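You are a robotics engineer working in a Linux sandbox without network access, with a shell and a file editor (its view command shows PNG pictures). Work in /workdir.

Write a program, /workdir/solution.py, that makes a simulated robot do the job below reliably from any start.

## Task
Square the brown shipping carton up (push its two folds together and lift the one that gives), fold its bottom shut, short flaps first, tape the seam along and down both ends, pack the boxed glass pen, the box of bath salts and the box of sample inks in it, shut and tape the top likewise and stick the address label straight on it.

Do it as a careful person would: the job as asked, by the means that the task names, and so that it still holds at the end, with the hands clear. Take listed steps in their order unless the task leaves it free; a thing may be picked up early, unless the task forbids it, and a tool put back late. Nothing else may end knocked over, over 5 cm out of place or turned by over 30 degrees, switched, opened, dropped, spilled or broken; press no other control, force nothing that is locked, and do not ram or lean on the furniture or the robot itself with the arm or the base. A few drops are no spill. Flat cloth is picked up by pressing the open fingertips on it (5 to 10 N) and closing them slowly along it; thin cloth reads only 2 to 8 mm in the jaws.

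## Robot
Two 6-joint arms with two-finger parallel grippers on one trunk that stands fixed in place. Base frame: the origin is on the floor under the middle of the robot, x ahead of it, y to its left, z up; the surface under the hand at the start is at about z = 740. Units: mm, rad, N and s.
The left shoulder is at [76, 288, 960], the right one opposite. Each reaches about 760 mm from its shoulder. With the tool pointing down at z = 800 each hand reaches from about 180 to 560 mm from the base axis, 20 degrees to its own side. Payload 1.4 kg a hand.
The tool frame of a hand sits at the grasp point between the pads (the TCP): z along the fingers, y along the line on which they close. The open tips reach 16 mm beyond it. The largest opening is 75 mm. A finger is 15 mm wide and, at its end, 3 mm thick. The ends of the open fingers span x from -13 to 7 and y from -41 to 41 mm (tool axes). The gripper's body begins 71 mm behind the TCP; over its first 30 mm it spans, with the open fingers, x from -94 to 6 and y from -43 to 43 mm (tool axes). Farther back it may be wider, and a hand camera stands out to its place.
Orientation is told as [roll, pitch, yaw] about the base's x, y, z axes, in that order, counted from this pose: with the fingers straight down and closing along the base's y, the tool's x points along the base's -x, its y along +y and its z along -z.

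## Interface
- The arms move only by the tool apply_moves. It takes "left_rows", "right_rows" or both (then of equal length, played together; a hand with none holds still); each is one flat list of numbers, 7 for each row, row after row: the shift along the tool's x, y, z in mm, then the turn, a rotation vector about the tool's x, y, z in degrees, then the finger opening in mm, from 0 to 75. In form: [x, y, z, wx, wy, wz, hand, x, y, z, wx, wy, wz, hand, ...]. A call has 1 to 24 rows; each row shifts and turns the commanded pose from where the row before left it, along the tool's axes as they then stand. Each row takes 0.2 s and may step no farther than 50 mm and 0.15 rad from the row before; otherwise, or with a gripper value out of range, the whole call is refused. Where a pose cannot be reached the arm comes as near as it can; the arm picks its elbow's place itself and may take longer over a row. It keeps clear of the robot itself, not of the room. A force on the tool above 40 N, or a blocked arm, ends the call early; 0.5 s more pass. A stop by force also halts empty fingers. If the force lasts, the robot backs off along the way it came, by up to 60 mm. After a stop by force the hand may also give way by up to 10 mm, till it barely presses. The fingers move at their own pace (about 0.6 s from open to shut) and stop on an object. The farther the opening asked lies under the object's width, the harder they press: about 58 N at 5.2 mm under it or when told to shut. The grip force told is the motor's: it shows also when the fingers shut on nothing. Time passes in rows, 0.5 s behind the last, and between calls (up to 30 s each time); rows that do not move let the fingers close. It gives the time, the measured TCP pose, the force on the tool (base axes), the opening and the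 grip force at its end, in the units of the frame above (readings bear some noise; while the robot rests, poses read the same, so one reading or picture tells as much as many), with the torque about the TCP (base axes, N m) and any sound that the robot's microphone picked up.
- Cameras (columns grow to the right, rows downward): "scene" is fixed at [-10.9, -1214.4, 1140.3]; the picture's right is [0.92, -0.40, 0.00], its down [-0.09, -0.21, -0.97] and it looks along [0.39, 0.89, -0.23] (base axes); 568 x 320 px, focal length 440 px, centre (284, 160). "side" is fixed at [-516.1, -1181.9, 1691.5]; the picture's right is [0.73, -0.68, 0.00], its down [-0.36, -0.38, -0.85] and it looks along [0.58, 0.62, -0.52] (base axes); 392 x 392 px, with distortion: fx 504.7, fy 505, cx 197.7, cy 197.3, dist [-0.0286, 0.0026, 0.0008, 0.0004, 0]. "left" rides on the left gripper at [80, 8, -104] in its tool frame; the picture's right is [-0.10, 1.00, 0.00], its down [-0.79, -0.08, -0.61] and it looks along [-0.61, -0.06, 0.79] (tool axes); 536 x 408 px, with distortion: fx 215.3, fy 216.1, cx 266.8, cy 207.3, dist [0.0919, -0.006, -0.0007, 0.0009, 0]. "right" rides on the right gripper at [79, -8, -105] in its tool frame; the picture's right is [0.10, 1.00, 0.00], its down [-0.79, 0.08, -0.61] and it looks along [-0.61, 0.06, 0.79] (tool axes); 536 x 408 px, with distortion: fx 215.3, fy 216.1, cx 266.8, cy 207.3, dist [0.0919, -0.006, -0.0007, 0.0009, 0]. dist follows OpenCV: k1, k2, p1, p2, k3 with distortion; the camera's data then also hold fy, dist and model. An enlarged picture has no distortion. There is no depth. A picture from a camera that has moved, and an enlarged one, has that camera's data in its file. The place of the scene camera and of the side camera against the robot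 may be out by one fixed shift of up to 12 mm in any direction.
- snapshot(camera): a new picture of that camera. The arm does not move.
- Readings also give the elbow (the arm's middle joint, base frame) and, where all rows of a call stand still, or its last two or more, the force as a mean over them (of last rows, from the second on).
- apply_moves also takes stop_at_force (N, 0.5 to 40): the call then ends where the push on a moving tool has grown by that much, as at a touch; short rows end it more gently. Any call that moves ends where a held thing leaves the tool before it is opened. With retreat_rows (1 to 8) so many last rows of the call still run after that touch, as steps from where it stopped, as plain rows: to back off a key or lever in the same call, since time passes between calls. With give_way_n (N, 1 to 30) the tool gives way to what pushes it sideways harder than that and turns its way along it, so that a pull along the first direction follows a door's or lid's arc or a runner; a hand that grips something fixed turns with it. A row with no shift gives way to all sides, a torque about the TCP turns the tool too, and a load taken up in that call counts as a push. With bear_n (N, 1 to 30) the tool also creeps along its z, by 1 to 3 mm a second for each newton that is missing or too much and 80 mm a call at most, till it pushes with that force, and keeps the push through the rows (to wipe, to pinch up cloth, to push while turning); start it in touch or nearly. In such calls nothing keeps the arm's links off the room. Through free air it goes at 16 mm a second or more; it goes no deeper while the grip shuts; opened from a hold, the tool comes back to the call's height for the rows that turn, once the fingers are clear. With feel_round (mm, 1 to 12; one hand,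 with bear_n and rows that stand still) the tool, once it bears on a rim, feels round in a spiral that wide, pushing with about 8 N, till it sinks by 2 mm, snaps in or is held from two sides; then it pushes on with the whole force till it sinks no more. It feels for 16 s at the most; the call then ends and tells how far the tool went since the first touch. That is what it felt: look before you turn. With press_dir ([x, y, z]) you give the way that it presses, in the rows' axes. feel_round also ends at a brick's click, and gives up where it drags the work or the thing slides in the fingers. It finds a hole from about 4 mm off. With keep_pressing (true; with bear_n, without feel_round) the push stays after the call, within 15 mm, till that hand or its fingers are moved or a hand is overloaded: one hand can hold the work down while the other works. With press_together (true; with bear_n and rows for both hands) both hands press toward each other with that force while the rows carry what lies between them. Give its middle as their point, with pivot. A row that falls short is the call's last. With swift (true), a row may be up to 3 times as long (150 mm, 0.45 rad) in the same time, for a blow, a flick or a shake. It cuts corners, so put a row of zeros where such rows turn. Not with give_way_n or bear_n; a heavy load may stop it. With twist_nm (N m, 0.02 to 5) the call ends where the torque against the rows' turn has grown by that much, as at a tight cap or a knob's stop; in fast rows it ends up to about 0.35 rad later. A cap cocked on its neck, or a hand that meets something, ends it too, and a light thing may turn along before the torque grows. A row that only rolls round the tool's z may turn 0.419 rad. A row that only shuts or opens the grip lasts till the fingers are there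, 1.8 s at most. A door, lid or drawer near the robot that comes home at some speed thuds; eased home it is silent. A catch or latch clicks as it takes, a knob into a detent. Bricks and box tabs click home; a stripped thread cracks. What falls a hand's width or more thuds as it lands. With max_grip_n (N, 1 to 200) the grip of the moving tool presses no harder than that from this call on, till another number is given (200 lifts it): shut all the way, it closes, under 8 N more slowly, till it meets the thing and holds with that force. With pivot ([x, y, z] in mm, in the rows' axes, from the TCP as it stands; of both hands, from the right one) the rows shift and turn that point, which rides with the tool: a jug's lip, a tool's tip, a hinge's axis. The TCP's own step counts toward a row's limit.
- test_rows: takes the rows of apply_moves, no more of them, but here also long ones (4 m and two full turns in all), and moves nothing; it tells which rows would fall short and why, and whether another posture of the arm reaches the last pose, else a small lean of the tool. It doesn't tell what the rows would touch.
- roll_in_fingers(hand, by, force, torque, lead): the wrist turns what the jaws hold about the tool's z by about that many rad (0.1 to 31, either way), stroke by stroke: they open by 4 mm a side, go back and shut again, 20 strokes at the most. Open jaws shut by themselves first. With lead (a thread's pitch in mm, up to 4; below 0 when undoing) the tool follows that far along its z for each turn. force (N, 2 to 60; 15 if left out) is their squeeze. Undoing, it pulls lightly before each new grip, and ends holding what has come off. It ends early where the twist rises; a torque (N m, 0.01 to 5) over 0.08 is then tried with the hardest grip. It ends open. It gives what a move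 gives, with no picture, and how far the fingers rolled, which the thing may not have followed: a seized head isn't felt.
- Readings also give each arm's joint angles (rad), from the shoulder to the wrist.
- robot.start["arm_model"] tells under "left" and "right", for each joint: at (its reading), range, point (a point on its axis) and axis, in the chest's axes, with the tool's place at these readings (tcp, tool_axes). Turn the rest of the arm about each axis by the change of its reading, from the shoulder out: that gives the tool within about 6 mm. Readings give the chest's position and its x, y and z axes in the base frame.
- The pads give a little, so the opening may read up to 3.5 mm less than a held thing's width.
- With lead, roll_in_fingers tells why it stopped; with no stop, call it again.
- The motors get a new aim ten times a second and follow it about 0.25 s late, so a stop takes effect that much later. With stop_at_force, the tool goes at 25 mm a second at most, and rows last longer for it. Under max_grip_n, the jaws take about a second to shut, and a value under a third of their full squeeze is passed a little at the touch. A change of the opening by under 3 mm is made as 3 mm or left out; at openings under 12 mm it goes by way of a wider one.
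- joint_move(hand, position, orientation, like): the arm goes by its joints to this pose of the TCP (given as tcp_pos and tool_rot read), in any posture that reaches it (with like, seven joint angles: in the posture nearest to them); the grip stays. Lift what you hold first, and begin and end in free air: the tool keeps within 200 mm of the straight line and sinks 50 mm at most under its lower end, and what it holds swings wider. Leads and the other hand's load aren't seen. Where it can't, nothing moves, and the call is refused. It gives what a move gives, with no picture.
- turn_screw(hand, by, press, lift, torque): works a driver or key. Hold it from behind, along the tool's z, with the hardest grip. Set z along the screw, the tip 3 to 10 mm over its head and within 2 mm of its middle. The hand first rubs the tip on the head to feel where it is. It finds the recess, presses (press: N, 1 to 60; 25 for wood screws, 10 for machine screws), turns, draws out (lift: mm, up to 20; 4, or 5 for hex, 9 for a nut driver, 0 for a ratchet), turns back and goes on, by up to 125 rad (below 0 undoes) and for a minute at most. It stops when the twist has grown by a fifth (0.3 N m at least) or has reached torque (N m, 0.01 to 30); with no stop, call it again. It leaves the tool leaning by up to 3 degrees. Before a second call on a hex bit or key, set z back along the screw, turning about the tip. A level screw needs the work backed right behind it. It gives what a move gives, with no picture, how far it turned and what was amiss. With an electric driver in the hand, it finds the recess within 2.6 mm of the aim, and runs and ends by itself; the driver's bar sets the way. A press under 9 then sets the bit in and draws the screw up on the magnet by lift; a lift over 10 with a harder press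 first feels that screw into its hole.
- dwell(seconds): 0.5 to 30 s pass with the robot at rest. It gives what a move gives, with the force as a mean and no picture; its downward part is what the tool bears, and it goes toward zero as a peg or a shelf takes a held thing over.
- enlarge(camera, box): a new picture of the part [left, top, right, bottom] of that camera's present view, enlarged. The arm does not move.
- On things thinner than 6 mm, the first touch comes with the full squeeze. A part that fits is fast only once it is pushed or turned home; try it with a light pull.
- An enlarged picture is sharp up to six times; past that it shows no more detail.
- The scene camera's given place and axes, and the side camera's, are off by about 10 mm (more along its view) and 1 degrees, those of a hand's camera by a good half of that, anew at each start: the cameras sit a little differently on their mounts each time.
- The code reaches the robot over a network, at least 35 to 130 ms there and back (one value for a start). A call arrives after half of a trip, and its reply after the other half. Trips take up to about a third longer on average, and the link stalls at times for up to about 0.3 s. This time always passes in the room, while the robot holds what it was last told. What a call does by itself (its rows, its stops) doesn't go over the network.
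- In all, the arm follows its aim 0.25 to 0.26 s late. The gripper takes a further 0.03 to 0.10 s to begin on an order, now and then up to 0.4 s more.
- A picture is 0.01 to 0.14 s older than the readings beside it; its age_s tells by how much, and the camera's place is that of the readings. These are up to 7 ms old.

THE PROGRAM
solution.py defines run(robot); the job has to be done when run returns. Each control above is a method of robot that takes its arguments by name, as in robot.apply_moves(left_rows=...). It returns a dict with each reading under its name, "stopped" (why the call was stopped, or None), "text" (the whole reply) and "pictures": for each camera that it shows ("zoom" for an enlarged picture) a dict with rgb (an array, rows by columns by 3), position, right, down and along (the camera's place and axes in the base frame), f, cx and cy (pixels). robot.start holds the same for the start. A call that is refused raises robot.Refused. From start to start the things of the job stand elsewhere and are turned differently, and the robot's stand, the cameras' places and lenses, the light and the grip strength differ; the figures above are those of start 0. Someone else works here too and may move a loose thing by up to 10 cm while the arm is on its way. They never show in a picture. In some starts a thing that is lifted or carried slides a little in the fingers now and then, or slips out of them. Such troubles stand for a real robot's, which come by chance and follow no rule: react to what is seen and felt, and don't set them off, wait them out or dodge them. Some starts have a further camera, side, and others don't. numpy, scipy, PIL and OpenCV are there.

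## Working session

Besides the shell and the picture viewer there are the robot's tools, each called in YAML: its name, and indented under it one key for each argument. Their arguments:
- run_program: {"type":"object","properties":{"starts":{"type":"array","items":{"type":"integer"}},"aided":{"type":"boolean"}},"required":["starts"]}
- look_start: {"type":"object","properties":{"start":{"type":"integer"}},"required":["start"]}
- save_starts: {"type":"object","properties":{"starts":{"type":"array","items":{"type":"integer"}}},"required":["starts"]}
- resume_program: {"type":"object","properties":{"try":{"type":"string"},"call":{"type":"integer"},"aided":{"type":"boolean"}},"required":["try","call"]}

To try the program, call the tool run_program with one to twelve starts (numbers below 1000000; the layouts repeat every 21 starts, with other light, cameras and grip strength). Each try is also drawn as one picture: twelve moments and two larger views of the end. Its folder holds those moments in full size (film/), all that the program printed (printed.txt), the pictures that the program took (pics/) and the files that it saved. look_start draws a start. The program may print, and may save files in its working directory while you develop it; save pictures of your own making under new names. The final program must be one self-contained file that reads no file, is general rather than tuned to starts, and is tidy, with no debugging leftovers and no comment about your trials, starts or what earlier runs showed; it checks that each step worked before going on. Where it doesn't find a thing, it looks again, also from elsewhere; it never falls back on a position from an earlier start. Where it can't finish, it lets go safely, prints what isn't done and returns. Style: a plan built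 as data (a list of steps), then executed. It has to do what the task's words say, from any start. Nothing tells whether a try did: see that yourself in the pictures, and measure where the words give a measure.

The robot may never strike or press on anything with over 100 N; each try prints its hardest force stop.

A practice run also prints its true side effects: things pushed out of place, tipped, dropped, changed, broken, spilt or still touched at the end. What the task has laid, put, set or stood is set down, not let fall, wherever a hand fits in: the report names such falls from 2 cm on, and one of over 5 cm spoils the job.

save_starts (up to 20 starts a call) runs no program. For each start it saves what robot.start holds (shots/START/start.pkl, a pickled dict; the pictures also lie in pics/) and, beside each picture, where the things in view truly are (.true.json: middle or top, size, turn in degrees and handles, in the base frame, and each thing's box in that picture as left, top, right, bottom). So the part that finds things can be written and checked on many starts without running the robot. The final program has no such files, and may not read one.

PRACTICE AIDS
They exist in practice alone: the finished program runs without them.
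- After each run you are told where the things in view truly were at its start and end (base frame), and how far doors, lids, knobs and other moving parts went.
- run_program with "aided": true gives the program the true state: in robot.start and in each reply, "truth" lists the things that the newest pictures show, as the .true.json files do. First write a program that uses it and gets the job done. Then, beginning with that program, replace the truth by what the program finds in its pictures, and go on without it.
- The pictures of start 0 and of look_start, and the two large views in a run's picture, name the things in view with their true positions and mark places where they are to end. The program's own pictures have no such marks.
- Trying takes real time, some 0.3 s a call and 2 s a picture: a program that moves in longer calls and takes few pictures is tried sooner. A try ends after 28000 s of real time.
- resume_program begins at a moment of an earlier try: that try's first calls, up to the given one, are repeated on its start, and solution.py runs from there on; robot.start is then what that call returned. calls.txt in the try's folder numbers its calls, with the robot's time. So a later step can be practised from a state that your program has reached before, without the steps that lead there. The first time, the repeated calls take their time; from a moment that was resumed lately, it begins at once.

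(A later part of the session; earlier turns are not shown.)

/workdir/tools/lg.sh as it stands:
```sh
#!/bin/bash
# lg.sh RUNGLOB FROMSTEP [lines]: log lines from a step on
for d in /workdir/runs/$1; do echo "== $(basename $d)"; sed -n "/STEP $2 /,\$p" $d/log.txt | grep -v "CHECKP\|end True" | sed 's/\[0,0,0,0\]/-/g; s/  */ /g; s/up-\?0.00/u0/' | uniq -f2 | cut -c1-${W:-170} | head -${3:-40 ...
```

```bash
cd /workdir && cat dev/harness.py; W=200 tools/lg.sh '076_start7' 19 70 | grep -v "roller" | cut -c1-220
```

```text
# ---- development harness (never part of the final program) ----
import pickle, os, sys, time, traceback, io
np.set_printoptions(suppress=True, linewidth=220, precision=1)
class _P(pickle.Pickler):
    def persistent_id(self, o):
        if isinstance(o, type) and globals().get(o.__name__) is o and o.__module__ == __name__: return ('cls', o.__name__)
        if isinstance(o, Tap): return ('tap', '')
    def reducer_override(self, o):
        c = type(o)
        if globals().get(c.__name__) is c and c.__module__ == __name__ and not isinstance(o, BaseException):
            d = dict(o.__dict__)
            if c is Picture:
                d = {k: v for k, v in d.items() if k not in ('colour','tint','warmth','likes','brightness')}; d['rgb'] = cv2.imencode('.png', d['rgb'].astype(np.uint8))[1]
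            return object.__new__, (c,), d
        return NotImplemented
class _U(pickle.Unpickler):
    def persistent_load(self, p): return globals()[p[1]] if p[0] == 'cls' else globals().get('TAP')
def _fix(self, d):
    self.__dict__.update(d); self.rgb = (self.rgb if self.rgb.ndim == 3 else cv2.imdecode(self.rgb, 1)).astype(np.float32); self.likes = {}
Picture.__setstate__ = _fix
def dump(o, f):
    with open(f, 'wb') as h: _P(h).dump(o)
def load(f):
    with open(f, 'rb') as h: return _U(h).load()
SHORT = lambda n: n.replace('brown shipping carton', 'c').replace(' flap', '').replace('box of ', '').replace('boxed glass ', '').replace(' ', '_')
class Tap:
    def __init__(s, robot):
        s.time = 0; s.robot = robot; s.start = robot.start; s.Refused = robot.Refused; s.n = 0; s.truth = {}; s.log = []; s.see(robot.start); s.verbose = True; s.heard_ = []; s.heard = []
    def see(s, r):
        for t in r.get('truth') or []: s.truth[SHORT(t['name'])] = dict(t, n=s.n)
    def __getattr__(s, name):
        def f(**kw):
            r = getattr(s.robot, name)(**kw); s.n += 1; s.see(r)
            extra = [l for l in r['text'].split('\n') if l and not l.startswith(('time', 'left_', 'right_', 'chest', 'left joints', 'right joints', 'taken', 'stops so far', 'stopped in')) and 'of its own' not in l]
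            s.heard = getattr(s,'heard_',[]); s.heard_ = s.heard = s.heard + [e for e in extra if 'heard' in e]
            s.time = r.get('time', getattr(s, 'time', 0))
            if (extra and not globals().get('DRY')) or r['stopped']: log('  >>', r['stopped'] or '', [e[:200] for e in extra])
            return r
        return f
def log(*a):
    with open('log.txt', 'a') as h: print(TAP.n, f'{TAP.time:.0f}s', *a, file=h)
def hinges():
    t = TAP.truth; g = lambda k: ('%4.0f' % t[k]['now'] + ('' if t[k]['n'] == TAP.n else '?')) if k in t else '   -'
    c = t.get('c', {})
    return 'walls' + g('c_right_wall') + g('c_back_wall') + g('c_left_wall') + ' bot(l,r,f,b)' + ''.join(g(f'c_{k}_bottom') for k in ('left', 'right', 'front', 'back')) + ' top' + ''.join(g(f'c_{k}_top') for k in ('left', 'right', 'front', 'back')) + f" c{c.get('centre')} yaw {c.get('yaw')} tilt {c.get('tilt')}" + ('' if c.get('n') == TAP.n else '?')
def show(*arms, tag=''):
    for a in arms:
        print(TAP.n, tag, a.name[0], 'tip', apply(a.tool, TIP), 'err', apply(a.tool, TIP) - apply(a.target, TIP), 'dq', np.degrees(a.q - a.goal), 'F', a.force, 'w', a.width)
def scene(name, cam='scene', at=None, span=500):
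    p = Picture(TAP.start['pictures'][cam]) if cam in TAP.start.get('pictures', {}) else TAP.cams[cam]
    if at is None: d = TAP.snapshot(camera=cam)['pictures'][cam]
    else:
        c = apply(inv(p.read), at); u, v = p.project(c)[0]; hh = min(p.focal[0] * span / 2 / c[2], p.height / 2); hw = min(hh * p.width / p.height, p.width / 2)
        u = np.clip(u, hw, p.width - hw); v = np.clip(v, hh, p.height - hh)
        d = TAP.enlarge(camera=cam, box=[int(u - hw), int(v - hh), int(u + hw), int(v + hh)])['pictures']['zoom']
    cv2.imwrite(f'v{TAP.n:04d}_{name}.png', d['rgb'][..., ::-1])
def checkpoint(job, name):
    dump(dict(job=job, n=TAP.n, truth=TAP.truth, cams=TAP.cams), f'ck_{TAP.n:04d}_{name}.pkl'); log('CHECKPOINT', name)
def begin(robot, resume=None):
    global TAP
    TAP = Tap(robot)
    if resume:
        import glob
        d = load(sorted(glob.glob('/workdir/runs/' + resume))[-1]); TAP.n = d['n']; TAP.truth = d['truth']; TAP.cams = d['cams']; TAP.see(robot.start)
        d['job'].rig.heard=''; d['job'].rig.squeeze=0.0
        return d['job']
    TAP.cams = {c: Picture(p) for c, p in robot.start['pictures'].items()}
def draw(im, pic, segs, col, scale=1):
    for a, b in segs:
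        P = np.linspace(a, b, 10); P = P[P[:, 2] > 10]
        if len(P) > 1: cv2.polylines(im, [(((pic.project(P) + .5) * scale - .5) * 16).round().astype(np.int32)], False, col, 1, cv2.LINE_AA, 4)
def sheet(tiles, cols, out='/tmp/m.png'):
    h = max(t.shape[0] for t in tiles); w = max(t.shape[1] for t in tiles)
    M = np.zeros((h * ((len(tiles) + cols - 1) // cols), w * cols, 3), np.uint8)
    for k, t in enumerate(tiles): M[k // cols * h:k // cols * h + t.shape[0], k % cols * w:k % cols * w + t.shape[1]] = t
    cv2.imwrite(out, M[..., ::-1])
def truth_carton(t=None, G=np.eye(4)):
    t = t or TAP.truth; parts = {k: v for k, v in t.items() if k.startswith('c_') and 'now' in v}
    newest = max(v.get('n', 0) for v in parts.values()); fresh = {k: v for k, v in parts.items() if v.get('n', 0) == newest}
    ws = [(v.get('n', 0), v['now'] if 'back' not in k else 180 - v['now']) for k, v in parts.items() if k.endswith('wall')]
    c = Carton(np.eye(4), max(ws)[1] if ws else 2.0)
    for (w, e) in c.flaps:
        k = f"c_{w}_{'top' if e > 0 else 'bottom'}"
        if k in parts: c.flaps[w, e] = parts[k]['now']
    P = c.panels(); A, B = [], []
    for k, v in fresh.items():
        _, w, kind = k.split('_')
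        if kind == 'wall': A.append(P[w].frame[:3, 3]); B.append(v['centre'])
        else:
            e = 1 if kind == 'top' else -1
            A += [P[w, e].frame[:3, 3], c.flap(w, e)[:3, 3]]; B += [v['centre'], v['pivot']]
    A, B = np.array(A), np.array(B, float); r = Rotation.align_vectors(B - B.mean(0), A - A.mean(0))[0].as_matrix()
    c.frame = pose(B.mean(0) - r @ A.mean(0), r); c.misfit = np.abs(apply(c.frame, A) - B).max(); c.frame = G @ c.frame
    return c
def describe(c):
    f = c.frame
    return f"at {f[:3,3]} x {f[:3,0].round(2).tolist()} z {f[:3,2].round(2).tolist()} corner {c.corner:.1f} bot(f,r,b,l) {np.array([c.flaps[w,-1] for w in WALLS])} top {np.array([c.flaps[w,1] for w in WALLS])}"
WHY=[False]; _plan=Rig.plan
def _plan_why(self,arm,layers,costs=0.0,links=None,touched=None,others=None,room=5.0,**scene):
    w=_plan(self,arm,layers,costs,links,touched,others,room,**scene)
    if w is None and WHY[0]:
        layers=np.asarray(layers); cs=np.broadcast_to(costs,layers.shape[:2]); out=[]
        for k,l in enumerate(layers):
            qs,sl=arm.chain.inverse(l); ok=(sl>0)&np.isfinite(cs[k])
            if not ok.any(): out.append(f'{k}:reach({np.degrees(sl[np.isfinite(cs[k])].max()):.0f})'); continue
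            kw=dict(other=None if others is None else others[k],touched=touched[k] if touched else (),**scene); f=self.clearance(arm,qs[ok],**kw)
            if f.max()<room:
                q=qs[ok][f.argmax()]; names=[n for n in list(self.obstacles)+['table','arm'] if self.clearance(arm,q,**{**kw,'ignore':(*kw.get('ignore',()),n)})[0]>f.max()+1e-6]
                if self.clearance(arm,q,**{**kw,'touched':()})[0]>f.max()+1e-6: names.append('touched')
                out.append(f'{k}:{f.max():.0f}{names or "body"}')
        (print if WHY[0]=='print' else log)('  no plan',arm.name,len(layers),'layers:',' '.join(out) or 'no chain')
    return w
Rig.plan=_plan_why

_call0=Rig.call; TRACE=[]
def _call_traced(self,name,**k):
    t0=time.time(); r=_call0(self,name,**k)
    if 'TAP' in globals() and not globals().get('DRY'):
        fr=[f.name for f in traceback.extract_stack()[:-1] if f.filename.endswith('solution.py') and f.name not in('play','run','call')]
        with open('trace.txt','a') as h:
            print(TAP.n,f"{r.get('time',0):.0f}s +{time.time()-t0:.1f}",'>'.join(fr[-3:]),*[f"| {a.name[0]} {apply(a.tool,TIP).round().astype(int)} e{apply(a.tool,TIP)-apply(a.target,TIP)} {gap(a.tool,a.target)[1]:.1f}d L{np.degrees(np.abs(a.lead).max()):.1f} F{a.force.round().astype(int)} w{a.width:.0f}" for a in self.arms if a.name+'_rows' in k or k.get('camera')==a.name],r['stopped'] or '',file=h)
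    return r
Rig.call=_call_traced
_look0=Rig.look; LOOKS=[]
def _look_saved(self,arm,*a,**k):
    p=_look0(self,arm,*a,**k)
    if 'TAP' in globals() and not globals().get('DRY'):
        fr=[f.name for f in traceback.extract_stack()[:-1] if f.filename.endswith('solution.py') and f.name not in('run','watch','<listcomp>')]
        p.n=TAP.n; p.tag='>'.join(fr[-3:]); p.truth={k:v for k,v in TAP.truth.items() if v['n']==TAP.n}; os.makedirs('looks',exist_ok=True); a,p.arm=p.arm,p.arm.name; dump(p,f'looks/{TAP.n:04d}.pkl'); p.arm=a; LOOKS.append(TAP.n)
    return p
Rig.look=_look_saved
== 076_start7
756 1208s STEP 19 tape the top
763 1222s relook 1 tape gun [ 355.7 -679.4] 23 err [-5.2 -0.3 0. ] -0.3 tilt 0 
770 1229s grasp0 tape gun [ 4.2 -1.8 -4.1] [-0.1 0.7 -0.5] w 21.8 true-old [6.3 3.2 1.3] 0
772 1231s grasp tape gun [ 0.4 -0.1 -1.7] [-0.1 -0.6 0.2] w 21.8 true-old [ 6. 3.5 -0.7] 0
775 1238s grasp tape gun [-0.9 -0.2 -0.8] [-0.2 -0.9 0.3] w 21.8 true-old [-0.8 -2.2 -5.1] 92
781 1247s . arrived l[0.6 0.4 2.5] r[ 4.3 1.2 12.8] | [448.2, -166.1, 34.4] up1.00 c89.4 [90,90,90,90] [53,89,53,91]
792 1259s >> ['heard: rip, snap, rip']
793 1261s >> ['heard: rip']
794 1262s >> ['heard: rip']
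798 1266s >> ['heard: rip']
799 1269s >> ['heard: rip']
802 1278s >> ['heard: rip, rip, rip, rip']
805 1283s . arrived l[-1.1 0.5 -8.9] r[ 2.3 -7.4 -4.1] | [447.8, -166.2, 34.6] up1.00 c89.4 [90,90,90,90] [90,90,90,91]
808 1286s . braced l[-0.9 4.5 -4.6] r[ 2.3 -7.4 -4.1] | [447.8, -166.2, 34.6] up1.00 c89.4 [90,90,90,90] [90,90,90,91]
809 1287s >> ['right hand out of reach, approached as far as the arm can: row 2 (row 2: the arm would meet the other arm; short by 6.0 mm and 0.017 rad)']
809 1287s PRINT tape the top: a move has been stopped short @ tape>tape>roll>straight
815 1299s >> ['heard: snap']
817 1302s grasp tape gun [ 0.3 -0.2 -1.7] [-0.2 -0.6 0.3] w 21.8 true-old [ 5.4 2.6 -0.7] 2
823 1309s search tape gun [ 363.8 -660.5] 25 err [-3.1 1.9 0. ] 1.7 tilt 0 
823 1309s relook 0 tape gun [ 363.8 -660.5] 25 err [-3.1 1.9 0. ] 1.7 tilt 0 
827 1316s seen [451.5, -168.8, 34.1] up1.00 c89.2 [90,90,90,90] [90,90,90,90] cpu1
827 1316s true [447.8, -166.3, 34.6] up1.00 c89.4 [90,90,90,90] [90,90,90,91] 
835 1323s taped False
835 1323s STEP 20 stick the label on
835 1323s PRINT stick the label on: the carton does not come to where the hands can work on it @ stick_label>arrange
842 1336s relook 1 label [617. -31.3] 1 err [ 3.8 -3.3 0. ] 0.2 tilt 0 
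848 1349s . arrived l[-0.3 -1.1 0.5] r[ -0.4 10.2 -26.4] | [447.8, -166.3, 34.6] up1.00 c89.4 [90,90,90,90] [90,90,90,91]
854 1356s . label taken l[ 3.3 -2.4 5.9] r[ -0.4 10.2 -26.4] | [447.8, -166.3, 34.6] up1.00 c89.4 [90,90,90,90] [90,90,90,91] [616.0, -28.0, 815.0] -89.0 0 [814.0, 816.0]
861 1362s . arrived l[ 0.3 0.3 -1.5] r[ -0.4 10.2 -26.4] | [447.8, -166.3, 34.6] up1.00 c89.4 [90,90,90,90] [90,90,90,91]
866 1368s . laid l[-0.2 1.4 0.4] r[ -0.9 10.4 -26.5] | [447.8, -166.3, 34.6] up1.00 c89.4 [90,90,90,90] [90,90,90,91] [616.0, -28.0, 815.0] -89.0 0 [814.0, 816.0]
873 1374s . arrived l[-0.2 1.4 0.4] r[1.7 1.2 3.5] | [447.8, -166.3, 34.6] up1.00 c89.4 [90,90,90,90] [90,90,90,91]
878 1379s . pinned l[-1. 1.7 0. ] r[ 1.1 -0. -0.6] | [447.8, -166.3, 34.6] up1.00 c89.4 [90,90,90,90] [90,90,90,91] [616.0, -28.0, 815.0] -89.0 0 [814.0, 816.0]
888 1393s . arrived l[ 0.3 1.2 -7.4] r[ 0.8 9. -26.4] | [447.8, -166.2, 34.6] up1.00 c89.4 [90,90,90,90] [90,90,90,91]
902 1413s . dabbed l[-0.7 0.9 -8.4] r[ 0.2 8.7 -26.7] | [448.1, -166.8, 34.4] up1.00 c89.4 [90,90,90,90] [90,90,90,91] [616.0, -28.0, 815.0] -89.0 0 [814.0, 816.0]
909 1418s . arrived l[ 0. 1.1 -3.5] r[ -0.3 8.9 -27.3] | [448.1, -166.8, 34.4] up1.00 c89.4 [90,90,90,90] [90,90,90,91]
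923 1438s . dabbed l[-0.2 2.3 -4.6] r[ -1. 8.6 -26.8] | [448.3, -167.0, 34.4] up1.00 c89.4 [90,90,90,90] [90,90,90,91] [616.0, -28.0, 815.0] -89.0 0 [814.0, 816.0]
929 1443s seen [449.9, -168.0, 34.1] up1.00 c91.5 [90,90,90,90] [90,90,90,90] cpu1
929 1443s true [448.3, -167.1, 34.4] up1.00 c89.4 [90,90,90,90] [90,90,90,91] 
931 1448s . label seen 0.0 l[ 2.3 1.2 -8.5] r[ -3.4 15.2 -25.1] | [448.3, -167.0, 34.5] up1.00 c89.4 [90,90,90,90] [90,90,90,91]
933 1449s . label seen 0.0 l[ 2.2 1.4 -8.4] r[ -5. 16.3 -25. ] | [448.3, -167.0, 34.4] up1.00 c89.4 [90,90,90,90] [90,90,90,91]
935 1450s . label seen 0.0 l[ 3.7 0.7 -8.4] r[ -4.8 16.3 -24.3] | [448.3, -167.0, 34.4] up1.00 c89.4 [90,90,90,90] [90,90,90,91]
937 1451s . label seen 0.0 l[2.6 1.9 0.7] r[ -5. 16.3 -25. ] | [448.3, -167.0, 34.4] up1.00 c89.4 [90,90,90,90] [90,90,90,91]
937 1451s labelled False {'name': 'address label', 'centre': [616.0, -28.0, 815.0], 'size': [76.0, 114.0, 0.0], 'yaw': -89.0, 'tilt': 0, 'foot_top_z': [814.0, 816.0], 'n': 937}
939 1454s . label seen 0.0 l[3.8 2.9 0.7] r[ -5.9 16.1 -22.4] | [448.3, -167.0, 34.4] up1.00 c89.4 [90,90,90,90] [90,90,90,91]
941 1455s . label seen 0.0 l[ 3.5 3.3 -1.2] r[ -6.1 17.1 -24.2] | [448.3, -167.0, 34.4] up1.00 c89.4 [90,90,90,90] [90,90,90,91]
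943 1457s . label seen 0.0 l[ 1.8 2.3 -1.5] r[ -7. 17. -24.6] | [448.3, -167.0, 34.4] up1.00 c89.4 [90,90,90,90] [90,90,90,91]
945 1458s . label seen 0.0 l[ 1.8 1.3 -6.3] r[ -7. 17. -24.6] | [448.3, -167.0, 34.4] up1.00 c89.4 [90,90,90,90] [90,90,90,91]
947 1460s search label [616.4 -32.8] 1 err [ 3.1 -4.9 0. ] 0.0 tilt 0 
947 1460s PRINT stick the label on: the carton does not come to where the hands can work on it @ stick_label>arrange
955 1473s relook 1 label [617.4 -34.9] 1 err [ 4.1 -7. 0. ] -0.1 tilt 0 
961 1488s . arrived l[-0.8 0.2 -1. ] r[ 0.1 9.2 -25.5] | [453.5, -157.8, 31.0] up1.00 c89.4 [90,90,90,90] [90,90,90,91]
967 1494s . label taken l[-0.1 -1.1 -1.7] r[ 0.1 9.2 -25.1] | [453.5, -157.8, 31.0] up1.00 c89.4 [90,90,90,90] [90,90,90,91] [616.0, -28.0, 815.0] -89.0 0 [814.0, 816.0]
974 1501s . arrived l[-0.6 0.3 -2. ] r[ 0.5 9. -24.6] | [453.5, -157.8, 31.0] up1.00 c89.4 [90,90,90,90] [90,90,90,91]
978 1506s . laid l[ 1.5 -0.2 7.4] r[ 0.6 9.2 -24.6] | [453.5, -157.8, 31.0] up1.00 c89.4 [90,90,90,90] [90,90,90,91] [616.0, -28.0, 815.0] -89.0 0 [814.0, 816.0]
985 1512s . arrived l[ 1.5 -0.4 7.8] r[1.4 0.7 0.5] | [453.4, -157.8, 31.0] up1.00 c89.4 [90,90,90,90] [90,90,90,91]
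990 1517s . pinned l[ 1.3 -0.3 7.4] r[ 1.6 -0.7 -0.4] | [453.5, -157.8, 31.0] up1.00 c89.4 [90,90,90,90] [90,90,90,91] [616.0, -28.0, 815.0] -89.0 0 [814.0, 816.0]
1000 1532s . arrived l[ -0.6 3.5 -12.5] r[ 1.2 9.3 -25.4] | [453.5, -157.8, 31.0] up1.00 c89.4 [90,90,90,90] [90,90,90,91]
1014 1551s . dabbed l[-0.5 0.4 -6.3] r[ 0.8 8.8 -25.7] | [453.3, -157.8, 30.9] up1.00 c89.4 [90,90,90,90] [90,90,90,91] [616.0, -28.0, 815.0] -89.0 0 [814.0, 816.0]
1019 1555s . arrived l[-0.2 -0.7 -5.9] r[ 0.7 8.5 -25.3] | [453.4, -157.8, 30.9] up1.00 c89.4 [90,90,90,90] [90,90,90,91]
```

```bash
cd /workdir && cat src/carrying.py src/things.py
```

```text
# ----------------------------------------------------------------------------------------------------------------------
# Taking things and setting them down
# ----------------------------------------------------------------------------------------------------------------------

HOVER = 60 * Z


def load_of(thing, grasp):
    return dict(held=moved(inv(grasp), thing.balls()), weight=thing.weight, middle=inv(grasp)[:3, 3])


class Carrying:
    """Takes things and sets them down."""

    def __init__(self, rig, sight):
        self.rig, self.sight, self.loads, self.lost = rig, sight, {}, []

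    def rate(self, arm, thing, frames, grasps, spare=16):
        """For each frame of the thing and each grasp, how awkward it is to take it there or to set it down."""
        tools = np.reshape(frames, (-1, 1, 4, 4)) @ np.reshape(grasps, (-1, 4, 4))
        costs = np.zeros(tools.shape[:2])
        for above in (0 * Z, HOVER):
            qs, slack = arm.chain.inverse(pose(above) @ tools)
            free = np.full(len(qs), -1.0)
            if (slack > 0).any():
                free[slack > 0] = self.rig.clearance(arm, qs[slack > 0], (thing.name, "table", "arm"), min(thing.width + spare, 75), touched=[TABLE_TOP])
            costs += np.where(free > 2, 60 * np.maximum(0.3 - slack, 0) ** 2 + 0.01 * np.maximum(25 - free, 0) ** 2, np.inf).reshape(costs.shape)
        return costs

    def room_at(self, thing, frames):
        """For frames of a thing, how far it would be from all others; below 0 where it would not lie safely on the table."""
        balls, frames = thing.balls(), np.array(frames)
        centres = balls[:, :3] @ frames[:, :3, :3].transpose(0, 2, 1) + frames[:, None, :3, 3]
        room = np.min([(box.distance(centres) - balls[:, 3]).min(axis=1) for box in self.rig.besides(thing.name) + TRUNK], axis=0)
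        return np.where(self.sight.on_table(frames[:, :3, 3], 40) & (self.sight.on_table(centres, 5).mean(axis=1) > 0.75), room, -50)

    def plan_move(self, arm, thing, grasps, grasp_costs, spots, spot_costs):
        """The best grasp with which to take the thing to one of these spots, and that spot; or None."""
        here = self.rate(arm, thing, thing.frame, grasps)[0] + grasp_costs
        usable = np.argsort(here)[:min(np.isfinite(here).sum(), 16)]
        room, spots = self.room_at(thing, spots), np.array(spots)
        spot_costs = np.where(room > 10, spot_costs + 0.005 * np.maximum(45 - room, 0) ** 2, np.inf)
        free = np.argsort(spot_costs)[:min(np.isfinite(spot_costs).sum(), 600)]
        if not len(usable) or not len(free):
            return None
        costs = self.rate(arm, thing, spots[free], np.array(grasps)[usable]) + here[usable] + spot_costs[free, None]
        spot, grasp = np.unravel_index(costs.argmin(), costs.shape)
        return (grasps[usable[grasp]], spots[free[spot]]) if np.isfinite(costs.min()) else None

    def hover(self, arm, thing, grasp):
        """Takes the open hand over the thing, and follows it till two looks agree on where it lies."""
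        rig = self.rig
        for _ in range(5):
            spare = first((spare if np.isfinite(self.rate(arm, thing, thing.frame, grasp, spare)) else None for spare in (34, 24, 16)),
                          f"the {thing.name} no longer lies as the grasp needs it")
            rig.fingers({arm: min(thing.width + spare, 75)})
            rig.travel(arm, pose(HOVER) @ thing.frame @ grasp)
            rig.settle(arm)
            if self.sight.relook(arm, thing):
                return
        raise Trouble(f"the {thing.name} does not stay where it is seen")

    def take(self, arm, thing, grasp):
        rig = self.rig
        rig.park(rig.other(arm))
        self.hover(arm, thing, grasp)
        at, opening = thing.frame @ grasp, arm.grip
        thing.home = thing.frame if thing.home is None else thing.home
        rig.straight({arm: [shifted(at, 0.7 * HOVER), shifted(at, 12 * Z)]}, step=15)
        if rig.settle(arm):
            rig.straight({arm: at}, rows=2)
            rig.settle(arm, within=1.5)
            rig.fingers({arm: 0}, max_grip_n=thing.squeeze)
        if arm.grip or abs(arm.width + 1 - thing.width) > 5:
            rig.fingers({arm: opening}, max_grip_n=200)
            rig.straight({arm: shifted(at, HOVER)})
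            self.sight.relook(arm, thing)
            raise Trouble(f"the hand has missed the {thing.name}")
        self.hold(arm, thing, inv(thing.frame) @ arm.tool)
        thing.seen_grasp = None
        thing.seen_grasp = self.sight.grasp_of(arm, thing)
        rig.straight({arm: shifted(at, HOVER)}, step=12)

    def hold(self, arm, thing, grasp):
        self.loads[arm], thing.grasp = thing, grasp
        self.rig.obstacles.pop(thing.name, None)
        vars(arm).update(load_of(thing, grasp))

    def regard(self, arm):
        """Looks whether the load has slid in the fingers, and tells so."""
        thing = self.loads[arm]
        seen = None if thing.seen_grasp is None else self.sight.grasp_of(arm, thing)
        if seen is None or np.less(gap(seen, thing.seen_grasp), (2.5, 1.5)).all():
            return False
        self.hold(arm, thing, thing.grasp @ inv(thing.seen_grasp) @ seen)
        thing.seen_grasp = seen
        return True

    def let_go(self, arm, spare):
        arm.unload()
        arm.relax()
        self.rig.fingers({arm: min(self.loads.pop(arm).width + spare, 75)}, max_grip_n=200)

    def set_down(self, arm, frame):
        rig, thing = self.rig, self.loads[arm]
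        rig.travel(arm, pose(HOVER) @ frame @ thing.grasp)
        self.regard(arm)
        at = frame @ thing.grasp
        rig.straight({arm: [shifted(at, 0.8 * HOVER), shifted(at, 8 * Z)]}, step=15)
        rig.settle(arm)
        rig.straight({arm: at}, {arm: -(thing.weight + 1) * Z}, rows=4, at=arm.middle)
        self.let_go(arm, 20)
        self.sight.place(thing, frame)
        rig.straight({arm: shifted(at, HOVER)}, step=15)
        self.sight.relook(arm, thing)

    def move(self, arm, thing, *choices):
        """Takes a thing to one of many spots, and tells whether it can. The choices are the arguments of plan_move."""
        plan = self.plan_move(arm, thing, *choices)
        if plan:
            self.take(arm, thing, plan[0])
            self.set_down(arm, plan[1])
        return bool(plan)

    def plan_drag(self, arm, thing, grasps, grasp_costs):
        """The way of the fingertips that drag a box by its top to where the hand can take it, or None."""
        shifts = np.mgrid[-150:61:30, -120:121:30, 0:1].reshape(3, -1).T
        frames = np.array([shifted(thing.frame, shift) for shift in shifts])
        costs = (self.rate(arm, thing, frames, grasps, 34) + grasp_costs).min(axis=1) + np.linalg.norm(shifts, axis=1) / 20
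        for k in np.argsort(costs)[:np.isfinite(costs).sum()]:
            stages = [thing.frame, *line([thing.frame, frames[k]])]
            room, tops = self.room_at(thing, stages), [apply(stage, thing.size / 2 * Z) for stage in stages]
            points = np.array([tops[0] + 25 * Z, *tops, tops[-1] + 25 * Z])
            way = room.min() >= min(room[0], 3) and self.rig.plan(arm, **fingertip_layers(points, np.tile(Z, (len(points), 1)), 40),
                                                                  grip=0, ignore=(thing.name, "arm"), room=3)
            if way:
                return way
        return None

    def drag(self, arm, thing, grasps, grasp_costs):
        rig = self.rig
        rig.park(rig.other(arm))
        self.sight.inspect(arm, thing)
        way = first([self.plan_drag(arm, thing, grasps, grasp_costs)], f"the hand cannot get at the {thing.name}")
        shift = way.poses[-1, :3, 3] - way.poses[0, :3, 3]
        rig.fingers({arm: 0})
        rig.travel(arm, way.qs[0])
        rig.settle(arm)
        rig.straight({arm: way.poses[[1, 1]]}, {arm: [0 * Z, -4 * Z]}, rows=3)
        rig.straight({arm: way.poses[2:-1]}, {arm: 2 * unit(shift + 1e-6) - 4 * Z}, step=8)
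        self.sight.place(thing, shifted(thing.frame, shift))
        rig.straight({arm: way.poses[-2:]}, rows=3)
        self.sight.inspect(arm, thing)

    def recover(self):
        """Backs the hands off. Sets down what they hold where they took it, and finds what has slipped out of them."""
        rig = self.rig
        rig.call("dwell", seconds=1)
        for arm, thing in list(self.loads.items()):
            if arm.has_lost_load():
                self.let_go(arm, 75)
                self.lost.append(thing)
                thing.frame = thing.lying(*arm.tool[:2, 3], 0)
        for arm in rig.arms:
            rig.withdraw(arm)
        for arm, thing in list(self.loads.items()):
            self.set_down(arm, thing.frame)
        while self.lost:
            self.sight.search(self.lost[0])
            self.lost.pop(0)
# ----------------------------------------------------------------------------------------------------------------------
# Loose things
# ----------------------------------------------------------------------------------------------------------------------


class Thing:
    """A loose thing. Its frame lies in its middle, with x along it and z up as it lies on the table.

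    Its grasp is the pose of the tool that holds it, in its frame."""

    yaws = np.arange(0, 180, 15)

    def __init__(self, name, colour, parts, weight, width, squeeze):
        self.name, self.colour, self.parts = name, colour, np.array(parts, float)
        self.weight, self.width, self.squeeze = weight, width, squeeze
        self.size = self.parts[:, 1].max(axis=0) - self.parts[:, 0].min(axis=0)
        self.frame = self.grasp = self.seen_grasp = self.home = None

    def boxes(self, frame):
        return [Box(frame, low, high) for low, high in self.parts]

    def marks(self, frame):
        """The parts that have its colour."""
        return self.boxes(frame)

    def shades(self, frame):
        """Other parts of it, which may hide those."""
        return []

    def balls(self):
        return np.vstack([box.balls(24) for box in self.boxes(np.eye(4))])

    def span(self, frames, way):
        """For frames of it, how far it stretches along a direction."""
        return np.abs(way @ frames[:, :3, :3]) @ self.size

    def lying(self, x, y, yaw):
        return flat(x, y, yaw, TABLE - self.parts[:, 0, 2].min())


def boxed(name, colour, size, weight):
    return Thing(name, colour, [[np.multiply(size, -0.5), np.multiply(size, 0.5)]], weight, size[1], 15)


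class Gun(Thing):
    """The tape gun as it lies on its side: x points to its nose, y to its roll."""

    yaws = np.arange(0, 360, 15)

    def __init__(self):
        parts = [[[-153, -29, -16], [-15, -5, 16]], [[-12, -42, -29], [90, 58, 29]], [[90, -60, -29], [152, -18, 29]]]
        super().__init__("tape gun", "red", parts, 5.6, 22, 200)

    def marks(self, frame):
        return disc(frame @ pose([38, 7.5, 0]), 35.5, 22.5, 23.5, 8) + [Box(frame, [-153, -28, -14], [-22, -6.5, 14])]

    def shades(self, frame):
        return disc(frame @ pose([38, 7.5, 0]), 54, -26, 21, 4)

    def balls(self):
        roll = [[39 + 33 * np.cos(a), 8 + 33 * np.sin(a), z, 22] for a in np.arange(8) * np.pi / 4 for z in (-10, 10)]
        nose = [[x, y, z, 15] for x, y in ((140, -48), (115, -28), (130, -25)) for z in (-16, 16)]
        return np.array(roll + nose + [[x, -17, 0, 17] for x in range(-138, -10, 20)], float)


def disc(frame, radius, low, high, count):
    """Boxes that together make a round slab."""
    half = radius * np.tan(np.pi / 2 / count)
    return [Box(nudged(frame, [0, 0, 180 * k / count]), [-radius, -half, low], [radius, half, high]) for k in range(count)]


class Label(Thing):
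    """The label on its feeder, with x pointing away from the end that juts out."""

    yaws = np.arange(-48, 49, 12)

    def __init__(self):
        super().__init__("label", "white", [[[-35, -60, -75], [85, 60, 0]], [[-58, -39, -3], [0, 39, 1]]], 0, 0, 200)

    def marks(self, frame):
        return [Box(frame, [-57, -38, -0.2], [57, 38, 0.2])]


def gun_grasp(toward_nose, lean, roll=0.0):
    """A grasp of the gun's handle from above, with the hand's camera toward its nose or away from it."""
    if toward_nose:
        return pose([-34, -17, -8], rot(Y, lean) @ axes(-Z, X))
    return pose([-42 - abs(lean - 30) * (2 if lean > 30 else 0.67), -17, -7 + abs(roll) / 8], rot(X, -roll) @ rot(Y, -lean) @ DOWN)


def box_grasp(thing, flipped=False, lean=0.0, roll=0.0, off_centre=0.0, depth=15.0):
    """A grasp across a box from above, with the hand's camera toward its x or, flipped, away from it."""
    turned, height = rot(Z, 180 * flipped), max(thing.size[2] - depth, 22 + 0.5 * abs(roll))
    return pose(turned @ [off_centre, 0, height - thing.size[2] / 2], turned @ rot(X, roll) @ rot(Y, lean) @ axes(-Z, X))
```

```bash
cd /workdir && cat src/sight.py; cat tools/dry.py | head -60
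```

```text
# ----------------------------------------------------------------------------------------------------------------------
# Finding things in pictures
# ----------------------------------------------------------------------------------------------------------------------

TABLE_SIZE = np.array([700.0, 1300])
AREAS = [("left", (250, 550), (-50, 420)), ("left", (450, 780), (-120, 380)), ("right", (250, 600), (-780, -420)),
         ("right", (450, 800), (-780, -250)), ("right", (250, 700), (-450, 0))]


def steps_across(picture, image, frames, length):
    """For each frame, by how much an image of the table grows across a line along the frame's y, summed along that line."""
    points = frames[:, None] @ np.array([[side, y, 0, 1] for side in (-7, 7) for y in np.linspace(0, length, 60)])[..., None]
    points = points[..., :3, 0].reshape(len(frames), 2, -1, 3)
    steps = np.diff(sample(cv2.blur(image, (3, 3)), picture.pixels(points)), axis=1)[:, 0]
    return (np.clip(steps, -0.1, 0.1) * picture.shows(points).all(axis=1)).sum(axis=1)


def find_table(pictures, nearest):
    """The frame at the near right corner of the table, on which something lies at this distance ahead."""
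    fronts = np.array([flat(x, -250, yaw) @ pose(-650 * Y) for x in np.arange(120, nearest + 25, 4) for yaw in np.arange(-4, 4.1, 0.8)])
    front = fronts[sum(steps_across(picture, picture.like("grey") / 4, fronts, 1200) for picture in pictures).argmax()]
    corners = np.array([front @ pose(Y * y) for y in np.arange(-160, 161, 5)])
    sides = sum(np.abs(steps_across(picture, channel, corners @ flat(0, y, -90, 0), 600)) for picture in pictures
                for channel in np.moveaxis(np.log(picture.colour), -1, 0) for y in (0, TABLE_SIZE[1]))
    return corners[sides.argmax()]


def board_face(frame):
    return [Box(frame @ pose(r=rot(Y, 28)), [0, -210, 0], [3, 210, 300])]


def find_board(pictures, table):
    """The frame in the middle of the foot of the board with the instructions, or None."""
    frames = [nudged(table, [450, TABLE_SIZE[1] / 2, yaw]) for yaw in (-6, 0, 6)]
    frame = sweep(pictures[::2], "white", board_face, frames, 180, 15)
    fit = fit_outline(pictures, "white", lambda x: board_face(nudged(frame, x)), [15, 15, 5], searches=(12, 6, 3))
    return nudged(frame, fit.x) if fit.share > 0.5 and fit.count > 100 else None


def room_boxes(table, board):
    """The board with its stand, and the wall beyond the table's left edge."""
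    return [Box(board @ pose(r=rot(Y, 28)), [-6, -218, -20], [40, 218, 310]), Box(board, [90, -218, 0], [300, 218, 200]),
            Box(table, [-600, TABLE_SIZE[1] + 70, -700], [900, 1700, 1300])]


def best_views(pictures, points, count=2):
    """The pictures that show most of these points from nearest."""
    def worth(picture):
        return picture.shows(points).mean() ** 2 / np.linalg.norm(points.mean(axis=0) - picture.frame[:3, 3])
    return [picture for picture in sorted(pictures, key=worth, reverse=True)[:count] if worth(picture) > 0]


def refined(thing, pictures, frame, others=()):
    """Where a thing lies that is expected within 15 mm of a frame, or None."""
    pictures = best_views(pictures, np.vstack([box.corners() for box in thing.marks(frame)[-2:]]))
    if not pictures:
        return None
    frame = sweep(pictures, thing.colour, thing.marks, [nudged(frame, [0, 0, yaw]) for yaw in (0, -5, 5, -10, 10)], 12, 4)
    fit = fit_outline(pictures, thing.colour, lambda x: thing.marks(nudged(frame, x)), [15, 15, 10], [*others, *thing.shades(frame)])
    return nudged(frame, fit.x) if fit.share > 0.72 and fit.count > 20 and fit.spread.max() < 2.5 else None


def found_near(thing, pictures, frame, reach, others=()):
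    """Where a thing lies that may be turned in any way, within so many mm of a frame, or None."""
    views = best_views(pictures, frame[:3, 3] + SIGNS * [reach, reach, 0], 3)
    frame = sweep(views, thing.colour, thing.marks, [nudged(frame, [0, 0, yaw]) for yaw in thing.yaws], reach, 10)
    return refined(thing, pictures, frame, others)


def fit_grasp(picture, thing, grasp):
    """The grasp, near to this one, in which a hand's picture shows the thing that it holds; or None."""
    for _ in range(2):
        frame = picture.tool @ inv(grasp)
        fit = fit_outline([picture], thing.colour, lambda x: thing.marks(frame @ grasp @ twist(x) @ inv(grasp)),
                          [4, 1, 4, 0.5, 2.5, 0.5], thing.shades(frame), (7, 4, 3))
        grasp = grasp @ inv(twist(fit.x))
    return grasp if fit.share > 0.8 and fit.count > 12 else None


def patches(picture, colour, height, others):
    """The patches of a colour that may be things with their tops at this height, as their numbers of pixels and their middles."""
    mask = (picture.like(colour) > (0.85 if colour == "white" else 0.6)) & ~picture.hidden
    _, _, stats, middles = cv2.connectedComponentsWithStats(mask.astype(np.uint8))
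    counts, middles, eye = stats[:, cv2.CC_STAT_AREA], picture.on_plane(np.nan_to_num(middles), height), picture.frame[:3, 3]
    areas = counts * (((middles - eye) @ picture.frame[:3, 2]) / picture.focal[0]) ** 2
    good = (counts > 50) & (areas > 700) & (areas < 22000) & np.all([box.entry(eye, middles - eye) > 1.3 for box in others], axis=0)
    return list(zip(counts[good], middles[good]))


def varied(carton, x):
    """The carton shifted on the table, turned, sheared and with its flaps bent, by the numbers in x."""
    result = carton.copy(corner=carton.corner + x[3]).at(carton.site + x[:3])
    result.flaps = {flap: angle + by for (flap, angle), by in zip(carton.flaps.items(), x[4:])}
    return result


def fit_carton(pictures, carton, others):
    """Lays the carton's outline on pictures. Gives the carton and the fit."""
    loose = 4.0 if carton.corner > 8 else 0.1
    spread = [15, 15, 6, 2 * loose, *(loose if angle < 70 else 0.1 for angle in carton.flaps.values())]
    fit = fit_outline(pictures, "card", lambda x: varied(carton, x).boxes(), spread, others)
    return varied(carton, fit.x), fit


def flap_angle(pictures, carton, flap, expected):
    """The angle at which the free edges of a flap lie best on edges in the pictures."""
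    angles, half = np.arange(-20, 111, 1.5), (WIDTH if flap[0] in SHORT_WALLS else LENGTH) / 2 - 3
    rims = [(np.linspace([6 - half, 0, FLAP], [half - 6, 0, FLAP], 14), Z)]
    rims += [(np.linspace([side * half, 0, 35], [side * half, 0, FLAP - 4], 7), side * X) for side in (-1, 1)]
    others, scores = [box for name, box in carton.panels().items() if name != flap], np.zeros(len(angles))
    for (rim, outward), picture in product(rims, pictures):
        points = np.array([apply(carton.flap(*flap, angle), rim + np.multiply.outer([-4, 3], outward)[:, None]) for angle in angles])
        eye = picture.frame[:3, 3]
        shown = picture.shows(points).all(axis=1) & ~np.any([box.entry(eye, points[:, 0] - eye) < 0.98 for box in others], axis=0)
        steps = np.diff(sample(picture.brightness, picture.pixels(points)), axis=1)[:, 0]
        scores += np.abs((np.clip(steps, -0.2, 0.2) * shown).sum(axis=1))
    return angles[(gaussian_filter1d(scores, 1) * (1 + 0.4 * np.exp(-((angles - expected) / 10) ** 2))).argmax()]


class Sight:
    """Finds the things on the table, and the carton, with the hands' cameras."""

    def __init__(self, rig):
        self.rig, self.table = rig, None

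    def on_table(self, points, margin=0.0):
        local = apply(inv(self.table), points)[..., :2]
        return ((local > margin) & (local < TABLE_SIZE - margin)).all(axis=-1)

    def place(self, thing, frame):
        thing.frame = frame
        self.rig.obstacles[thing.name] = thing.boxes(frame)

    def scan(self, hand, xs, ys):
        """A picture of a part of the table."""
        points = np.array([[x, y, TABLE + 20] for x in np.linspace(*xs, 4) for y in np.linspace(*ys, 4)])
        return self.rig.watch(getattr(self.rig, hand), points, (280, 480), (45, 90))

    def spot(self, thing, pictures):
        """Searches pictures for a thing anywhere on the table. Gives its frame, or None."""
        found = [patch for picture in pictures for patch in patches(picture, thing.colour, TABLE + thing.size[2], self.rig.obstacles["room"])]
        tried = []
        for _, near in sorted(found, key=lambda patch: -patch[0]):
            if len(tried) < 5 and self.on_table(near, -30) and all(np.linalg.norm(near - place) > 50 for place in tried):
                tried.append(near)
                frame = found_near(thing, pictures, thing.lying(*near[:2], 0), max(0.35 * thing.size[0], 50), self.rig.besides(thing.name, "unseen"))
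                if frame is not None:
                    return frame
        return None

    def search(self, thing, pictures=()):
        """Finds a thing in these pictures or else in new ones, first of the place where it was."""
        areas = AREAS * 2
        if thing.frame is not None:
            x, y = thing.frame[:2, 3]
            areas = [("left" if y > -100 else "right", (x - 130, x + 130), (y - 130, y + 130))] * 2 + AREAS
        frame = self.spot(thing, pictures)
        if frame is None:
            frame = first((self.spot(thing, [self.scan(*area)]) for area in areas), f"the {thing.name} is not found")
        self.place(thing, frame)

    def relook(self, arm, thing):
        """Looks at a thing from where the hand is. Tells whether it lies where it was thought to."""
        before, pictures = thing.frame, [self.rig.look(arm)]
        frame = refined(thing, pictures, before, self.rig.besides(thing.name, "unseen"))
        if frame is None:
            self.search(thing, pictures)
        else:
            self.place(thing, frame)
        distance, angle = gap(before, thing.frame)
        return frame is not None and distance < 7 and angle < 5

    def inspect(self, arm, thing):
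        """Looks at a thing from above."""
        self.rig.watch(arm, thing.marks(thing.frame)[0].corners(), (150, 230), (55, 85))
        self.relook(arm, thing)

    def grasp_of(self, arm, thing):
        """How the hand's camera sees it hold a thing, or None."""
        picture, grasp = self.rig.look(arm), thing.grasp if thing.seen_grasp is None else thing.seen_grasp
        found = fit_grasp(picture, thing, grasp)
        if found is None and thing.seen_grasp is not None:
            frames = [picture.tool @ pose(r=rot(Y, angle)) @ inv(grasp) for angle in (0, -6, 6, -12, 12, -20, 20)]
            frame = sweep([picture], thing.colour, thing.marks, frames, 21, 3, picture.tool[:3, [0, 2]].T)
            found = fit_grasp(picture, thing, inv(frame) @ picture.tool)
        return found

    def carton_in(self, pictures, guesses):
        """The carton as these pictures show it, or None. It is taken to be much like one of the guesses."""
        others, best = self.rig.besides("carton"), (0.7, None)
        for reach, step, yaws in ((20, 5, range(-6, 7, 3)), (140, 14, range(-42, 43, 7))):
            for guess in guesses:
                frames = [guess.at(guess.site + [0, 0, yaw]).frame for yaw in yaws]
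                frame = sweep(pictures, "card", lambda frame: guess.copy(frame).boxes(), frames, reach, step)
                carton, fit = fit_carton(pictures, guess.copy(frame), others)
                if fit.count > 60 and fit.share > best[0]:
                    best = fit.share, carton
                if best[0] > 0.88:
                    break
            if best[1]:
                return best[1]
        return None

    def measure(self, guesses, flaps=()):
        """Finds the carton, and the angles of these flaps, in a picture of each hand's camera."""
        for farther in (0, 50, 110):
            pictures = [self.rig.watch(arm, guesses[0].corners(), (290 + farther, 400 + farther), (40, 75)) for arm in self.rig.arms]
            carton = self.carton_in(pictures, guesses)
            if carton:
                carton.flaps.update({flap: flap_angle(pictures, carton, flap, guesses[0].flaps[flap]) for flap in flaps})
                return carton
        raise Trouble("the carton is not found")

    def taped(self, carton):
        """Whether tape, which is redder than the card, runs along the whole seam and down both ends."""
        seam = seam_of(carton)
        for arm in self.rig.arms:
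            end = -arm.side * (LENGTH / 2 + BOARD)
            stations = np.array([[x, 0, 0] for x in np.linspace(0, 0.92 * end, 6)] + [[end, 0, -z] for z in (12, 20, 28)])
            points = apply(seam, stations + np.multiply.outer([-7, 7, -48, 48], Y)[:, None])
            bearing, seen = heading(seam[:3, 0] * end), np.zeros(len(stations), bool)
            for elevations, swing in (((25, 48), 45), ((45, 62), 35), ((15, 35), 65), ((30, 70), 70)):
                picture = self.rig.watch(arm, points[:, 2:].reshape(-1, 3), (190, 330), elevations, (bearing - swing, bearing + swing))
                redness = sample(cv2.blur(picture.tint[..., 0], (3, 3)), picture.pixels(points))
                seen |= picture.shows(points).all(axis=0) & (redness[:2].min(axis=0) > redness[2:].mean(axis=0) + 0.045)
                if seen.all():
                    break
            if seen.sum() < len(seen) - 1:
                return False
        return True

    def inside(self, arm, thing, carton):
        """Whether a thing shows through the carton's opening."""
        picture, mouth = self.rig.look(arm), seam_of(carton)
        v, u = np.nonzero((picture.like(thing.colour) > 0.5) & ~picture.hidden)
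        if len(u) < 150:
            return False
        places = apply(inv(mouth), picture.on_plane(np.column_stack([u, v]), thing.frame[2, 3] + thing.size[2] / 2))
        return (np.abs(places[:, :2]) < [LENGTH / 2, WIDTH / 2]).all(axis=1).sum() > 150
"""dry run of solution.py (dev build) on an ideal robot with stubbed sight: python3 tools/dry.py START [why]"""
import sys,pickle,os,glob,time,json
os.environ['OMP_NUM_THREADS']=os.environ['OPENBLAS_NUM_THREADS']='1'
import numpy as np
N=int(sys.argv[1]); os.makedirs(f'/tmp/dry/{N}',exist_ok=True); os.chdir(f'/tmp/dry/{N}'); open('log.txt','w')
exec(compile(open('/tmp/dry_solution.py').read(),'solution.py','exec'))
RESUME=max(f for f in glob.glob('/workdir/runs/*/ck_*_s3.pkl') if int(f.split('_start')[1].split('/')[0])%21==N)[14:]; STOP_AFTER=int(os.environ.get('STOP',99))
SWEPT=[]
class Dry:
    class Refused(Exception): pass
    def __init__(s,n): s.start=pickle.load(open(f'/workdir/shots/0/start.pkl','rb')); s.start.pop('truth',None); s.t=0
    def reply(s):
        r=dict(stopped=None,text='heard: rip, snap',time=s.t)
        for a in JOB.rig.arms:
            m=a.goal-a.offset(a.goal,a.errors); m=m-a.sag(m); T=a.motors.forward(m); j=np.zeros(7); j[JOINTS]=m
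            r.update({a.name+'_tcp_pos':T[:3,3],a.name+'_tool_rot':Rotation.from_matrix(T[:3,:3]@DOWN.T).as_euler('xyz'),a.name+'_joint angles':j,a.name+'_contact_force':np.zeros(3),a.name+'_torque':np.zeros(3),a.name+'_grip_width':a.grip or (TAKING[0].width if TAKING else JOB.carrying.loads[a].width if a in JOB.carrying.loads else 0)})
            c,rad=a.balls(a.goal); low=c[0,:,2]-rad<TABLE+70; SWEPT.append((getattr(JOB,'next',0),a.name,c[0][low],rad[low]))
        return r
    def apply_moves(s,**k): s.t+=.5+.2*len(k.get('left_rows') or k.get('right_rows'))/7; return s.reply()
    def joint_move(s,**k): return s.reply()
    def dwell(s,seconds): s.t+=seconds; return s.reply()
    def snapshot(s,camera): return dict(stopped=None,text='',pictures={camera:s.start['pictures'][camera]})
TAKING=[]
@wrap_method(Carrying,'take')
def _(real,self,arm,thing,grasp):
    TAKING[:]=[thing]; log('  take',arm.name,thing.name,thing.frame[:2,3],round(heading(thing.frame[:,0])),'tool z',(thing.frame@grasp)[:3,2].round(2).tolist())
    try: real(self,arm,thing,grasp)
    finally: TAKING.clear()
@wrap_method(Carrying,'drag')
def _(real,self,arm,thing,*a): p=thing.frame[:2,3]; real(self,arm,thing,*a); log('  drag',thing.name,p,thing.frame[:2,3])
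@wrap_method(Carrying,'set_down')
def _(real,self,arm,frame): log('  put',frame[:2,3],round(heading(frame[:,0]))); real(self,arm,frame)
@wrap_method(Rig,'watch')
def _(real,self,arm,points,*a):
    p=real(self,arm,points,*a); s=p.shows(points).mean()
    if s<.95: log('  poor view',arm.name,round(s,2),a)
    return p
_rig_of=begin
def begin(robot,name):
    job=_rig_of(robot,name)
    for a in job.rig.arms: a.calibrate(a.errors)
    return job
RNG=np.random.default_rng(N)
def _measure(self,guesses,flaps=()):
    for arm in self.rig.arms: self.rig.watch(arm,guesses[0].corners(),(290,400),(40,75))
    c=guesses[0]; c=c.copy(corner=90) if c.flaps['front',BOTTOM]>80 else c; c=c.at(c.site+RNG.normal(0,[4,4,1.5])); log('  seen',brief(c)); return c
Sight.measure=_measure; Sight.relook=lambda s,a,t:True; Sight.grasp_of=lambda s,a,t:None; Sight.inside=lambda *a:True
_taped=Sight.taped; Sight.taped=lambda s,c:(_taped(s,c),True)[1]
found_near=lambda th,ps,f,r:f
record=lambda *a,**k:None
if len(sys.argv)>2: WHY[0]=True
DRY=True; t0=time.time(); d=Dry(N); run(d); print(N,'dry: robot s',round(d.t),'cpu s',round(time.time()-t0)); pickle.dump((SWEPT,JOB.sites),open('swept.pkl','wb'))
```

```bash
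cd /workdir && grep -h -o ">> .*" runs/*/log.txt runs/*/printed.txt 2>/dev/null | grep -v "heard: \(rip\|snap\)" | sed 's/[0-9.]\+/N/g' | sort | uniq -c | sort -rn | cut -c1-330 | head -30; grep -n "def align" -A12 src_old_055/rig.py; cat src/kin.py | sed -n 1,110p | grep -n "^def \|^class " 
```

```text
     16 >> N  ['stops so far: N, the hardest at N N']
      8 >> N  ['right hand out of reach, approached as far as the arm can: row N (row N: the arm would meet the other arm; short by N mm and N rad)']
      7 >> stopped in row N (right hand): the force on the tool passed its limit at N N (the readings are from after the stop); the commanded pose is now the measured one []
      6 >> N  ["left hand out of reach, approached as far as the arm can: row N (row N: the arm would meet the robot's body; short by N mm and N rad)"]
      6 >>  ['the right forearm leant on something, up to N N']
      4 >> N  ['left hand out of reach, approached as far as the arm can: row N (row N: the arm would meet the other arm; short by N mm and N rad)']
      3 >> stopped in row N (left hand): the held thing left the tool; the commanded pose is now the measured one []
      3 >> N  ['stops so far: N']
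      2 >> N  ['heard: thud']
      2 >>  ["left hand out of reach, approached as far as the arm can: row N (row N: the arm would meet the robot's body; short by N mm and N rad)"]
      1 >> stopped in row N (right hand): the arm was blocked; the commanded pose is now the measured one ['the right forearm leant on something, up to N N']
      1 >> stopped in row N (right hand): the arm was blocked (forearm on something outside); the commanded pose is now the measured one ['the right forearm leant on something, up to N N']
      1 >> ["right hand out of reach, approached as far as the arm can: row N (row N: the arm can't take that pose from this posture; short by N mm and N rad)"]
      1 >> N stopped in row N (right hand): the force on the tool passed its limit at N N (the readings are from after the stop); the commanded pose is now the measured one ['stops so far: N, the hardest at N N', 'stopped in row N (right hand): the force on the tool passed its limit at N N (the readings are from after the stop);
      1 >> N stopped in row N (left hand): the arm was blocked (hand on something outside); the commanded pose is now the measured one ['stops so far: N', 'stopped in row N (left hand): the arm was blocked (hand on something outside); the commanded pose is now the measured one']
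      1 >> N  ['the right forearm leant on something, up to N N']
      1 >> N  ['the left forearm leant on something, up to N N']
      1 >> N  ['heard: thud, thud']
      1 >>  ['right hand out of reach, approached as far as the arm can: row N (row N: the arm would meet the other arm; short by N mm and N rad)']
      1 >>  ['left hand out of reach, approached as far as the arm can: row N (row N: the arm would meet the other arm; short by N mm and N rad)']
96:    def align(self, arm):
97-        """In free air, makes sure that the robot's commanded pose is the one that the arm's model holds."""
98-        arm.relax()
99-        arm.goal = arm.q
100-        arm.sent = arm.aim(arm.goal)
101-        angles = Rotation.from_matrix(arm.sent[:3, :3] @ DOWN.T).as_euler("xyz")
102-        self.call("joint_move", hand=arm.name, position=arm.sent[:3, 3].tolist(), orientation=angles.tolist())
103-
104-    def settle(self, *arms, within=2.0, at=TIP, rounds=3):
105-        """Corrects the aims until the tools have come to where they are wanted. Tells whether nothing is in their way."""
106-        def miss(arm):
107-            return max(np.linalg.norm(apply(arm.tool, at) - apply(arm.target, at)), gap(arm.tool, arm.target)[1] / 0.7)
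108-
23:class Trouble(Exception):
27:def first(results, what):
35:def unit(v):
40:def skew(w):
44:def expm(w):
52:def logm(r):
60:def rot(axis, degrees):
64:def spun(axis, angles):
70:def angle_about(axis, a, b):
75:def pose(p=(0, 0, 0), r=np.eye(3)):
81:def poses_of(places, turns):
88:def inv(t):
92:def apply(t, points):
96:def axes(z, x):
103:def twist(v):
108:def turn(point, axis, degrees):
```

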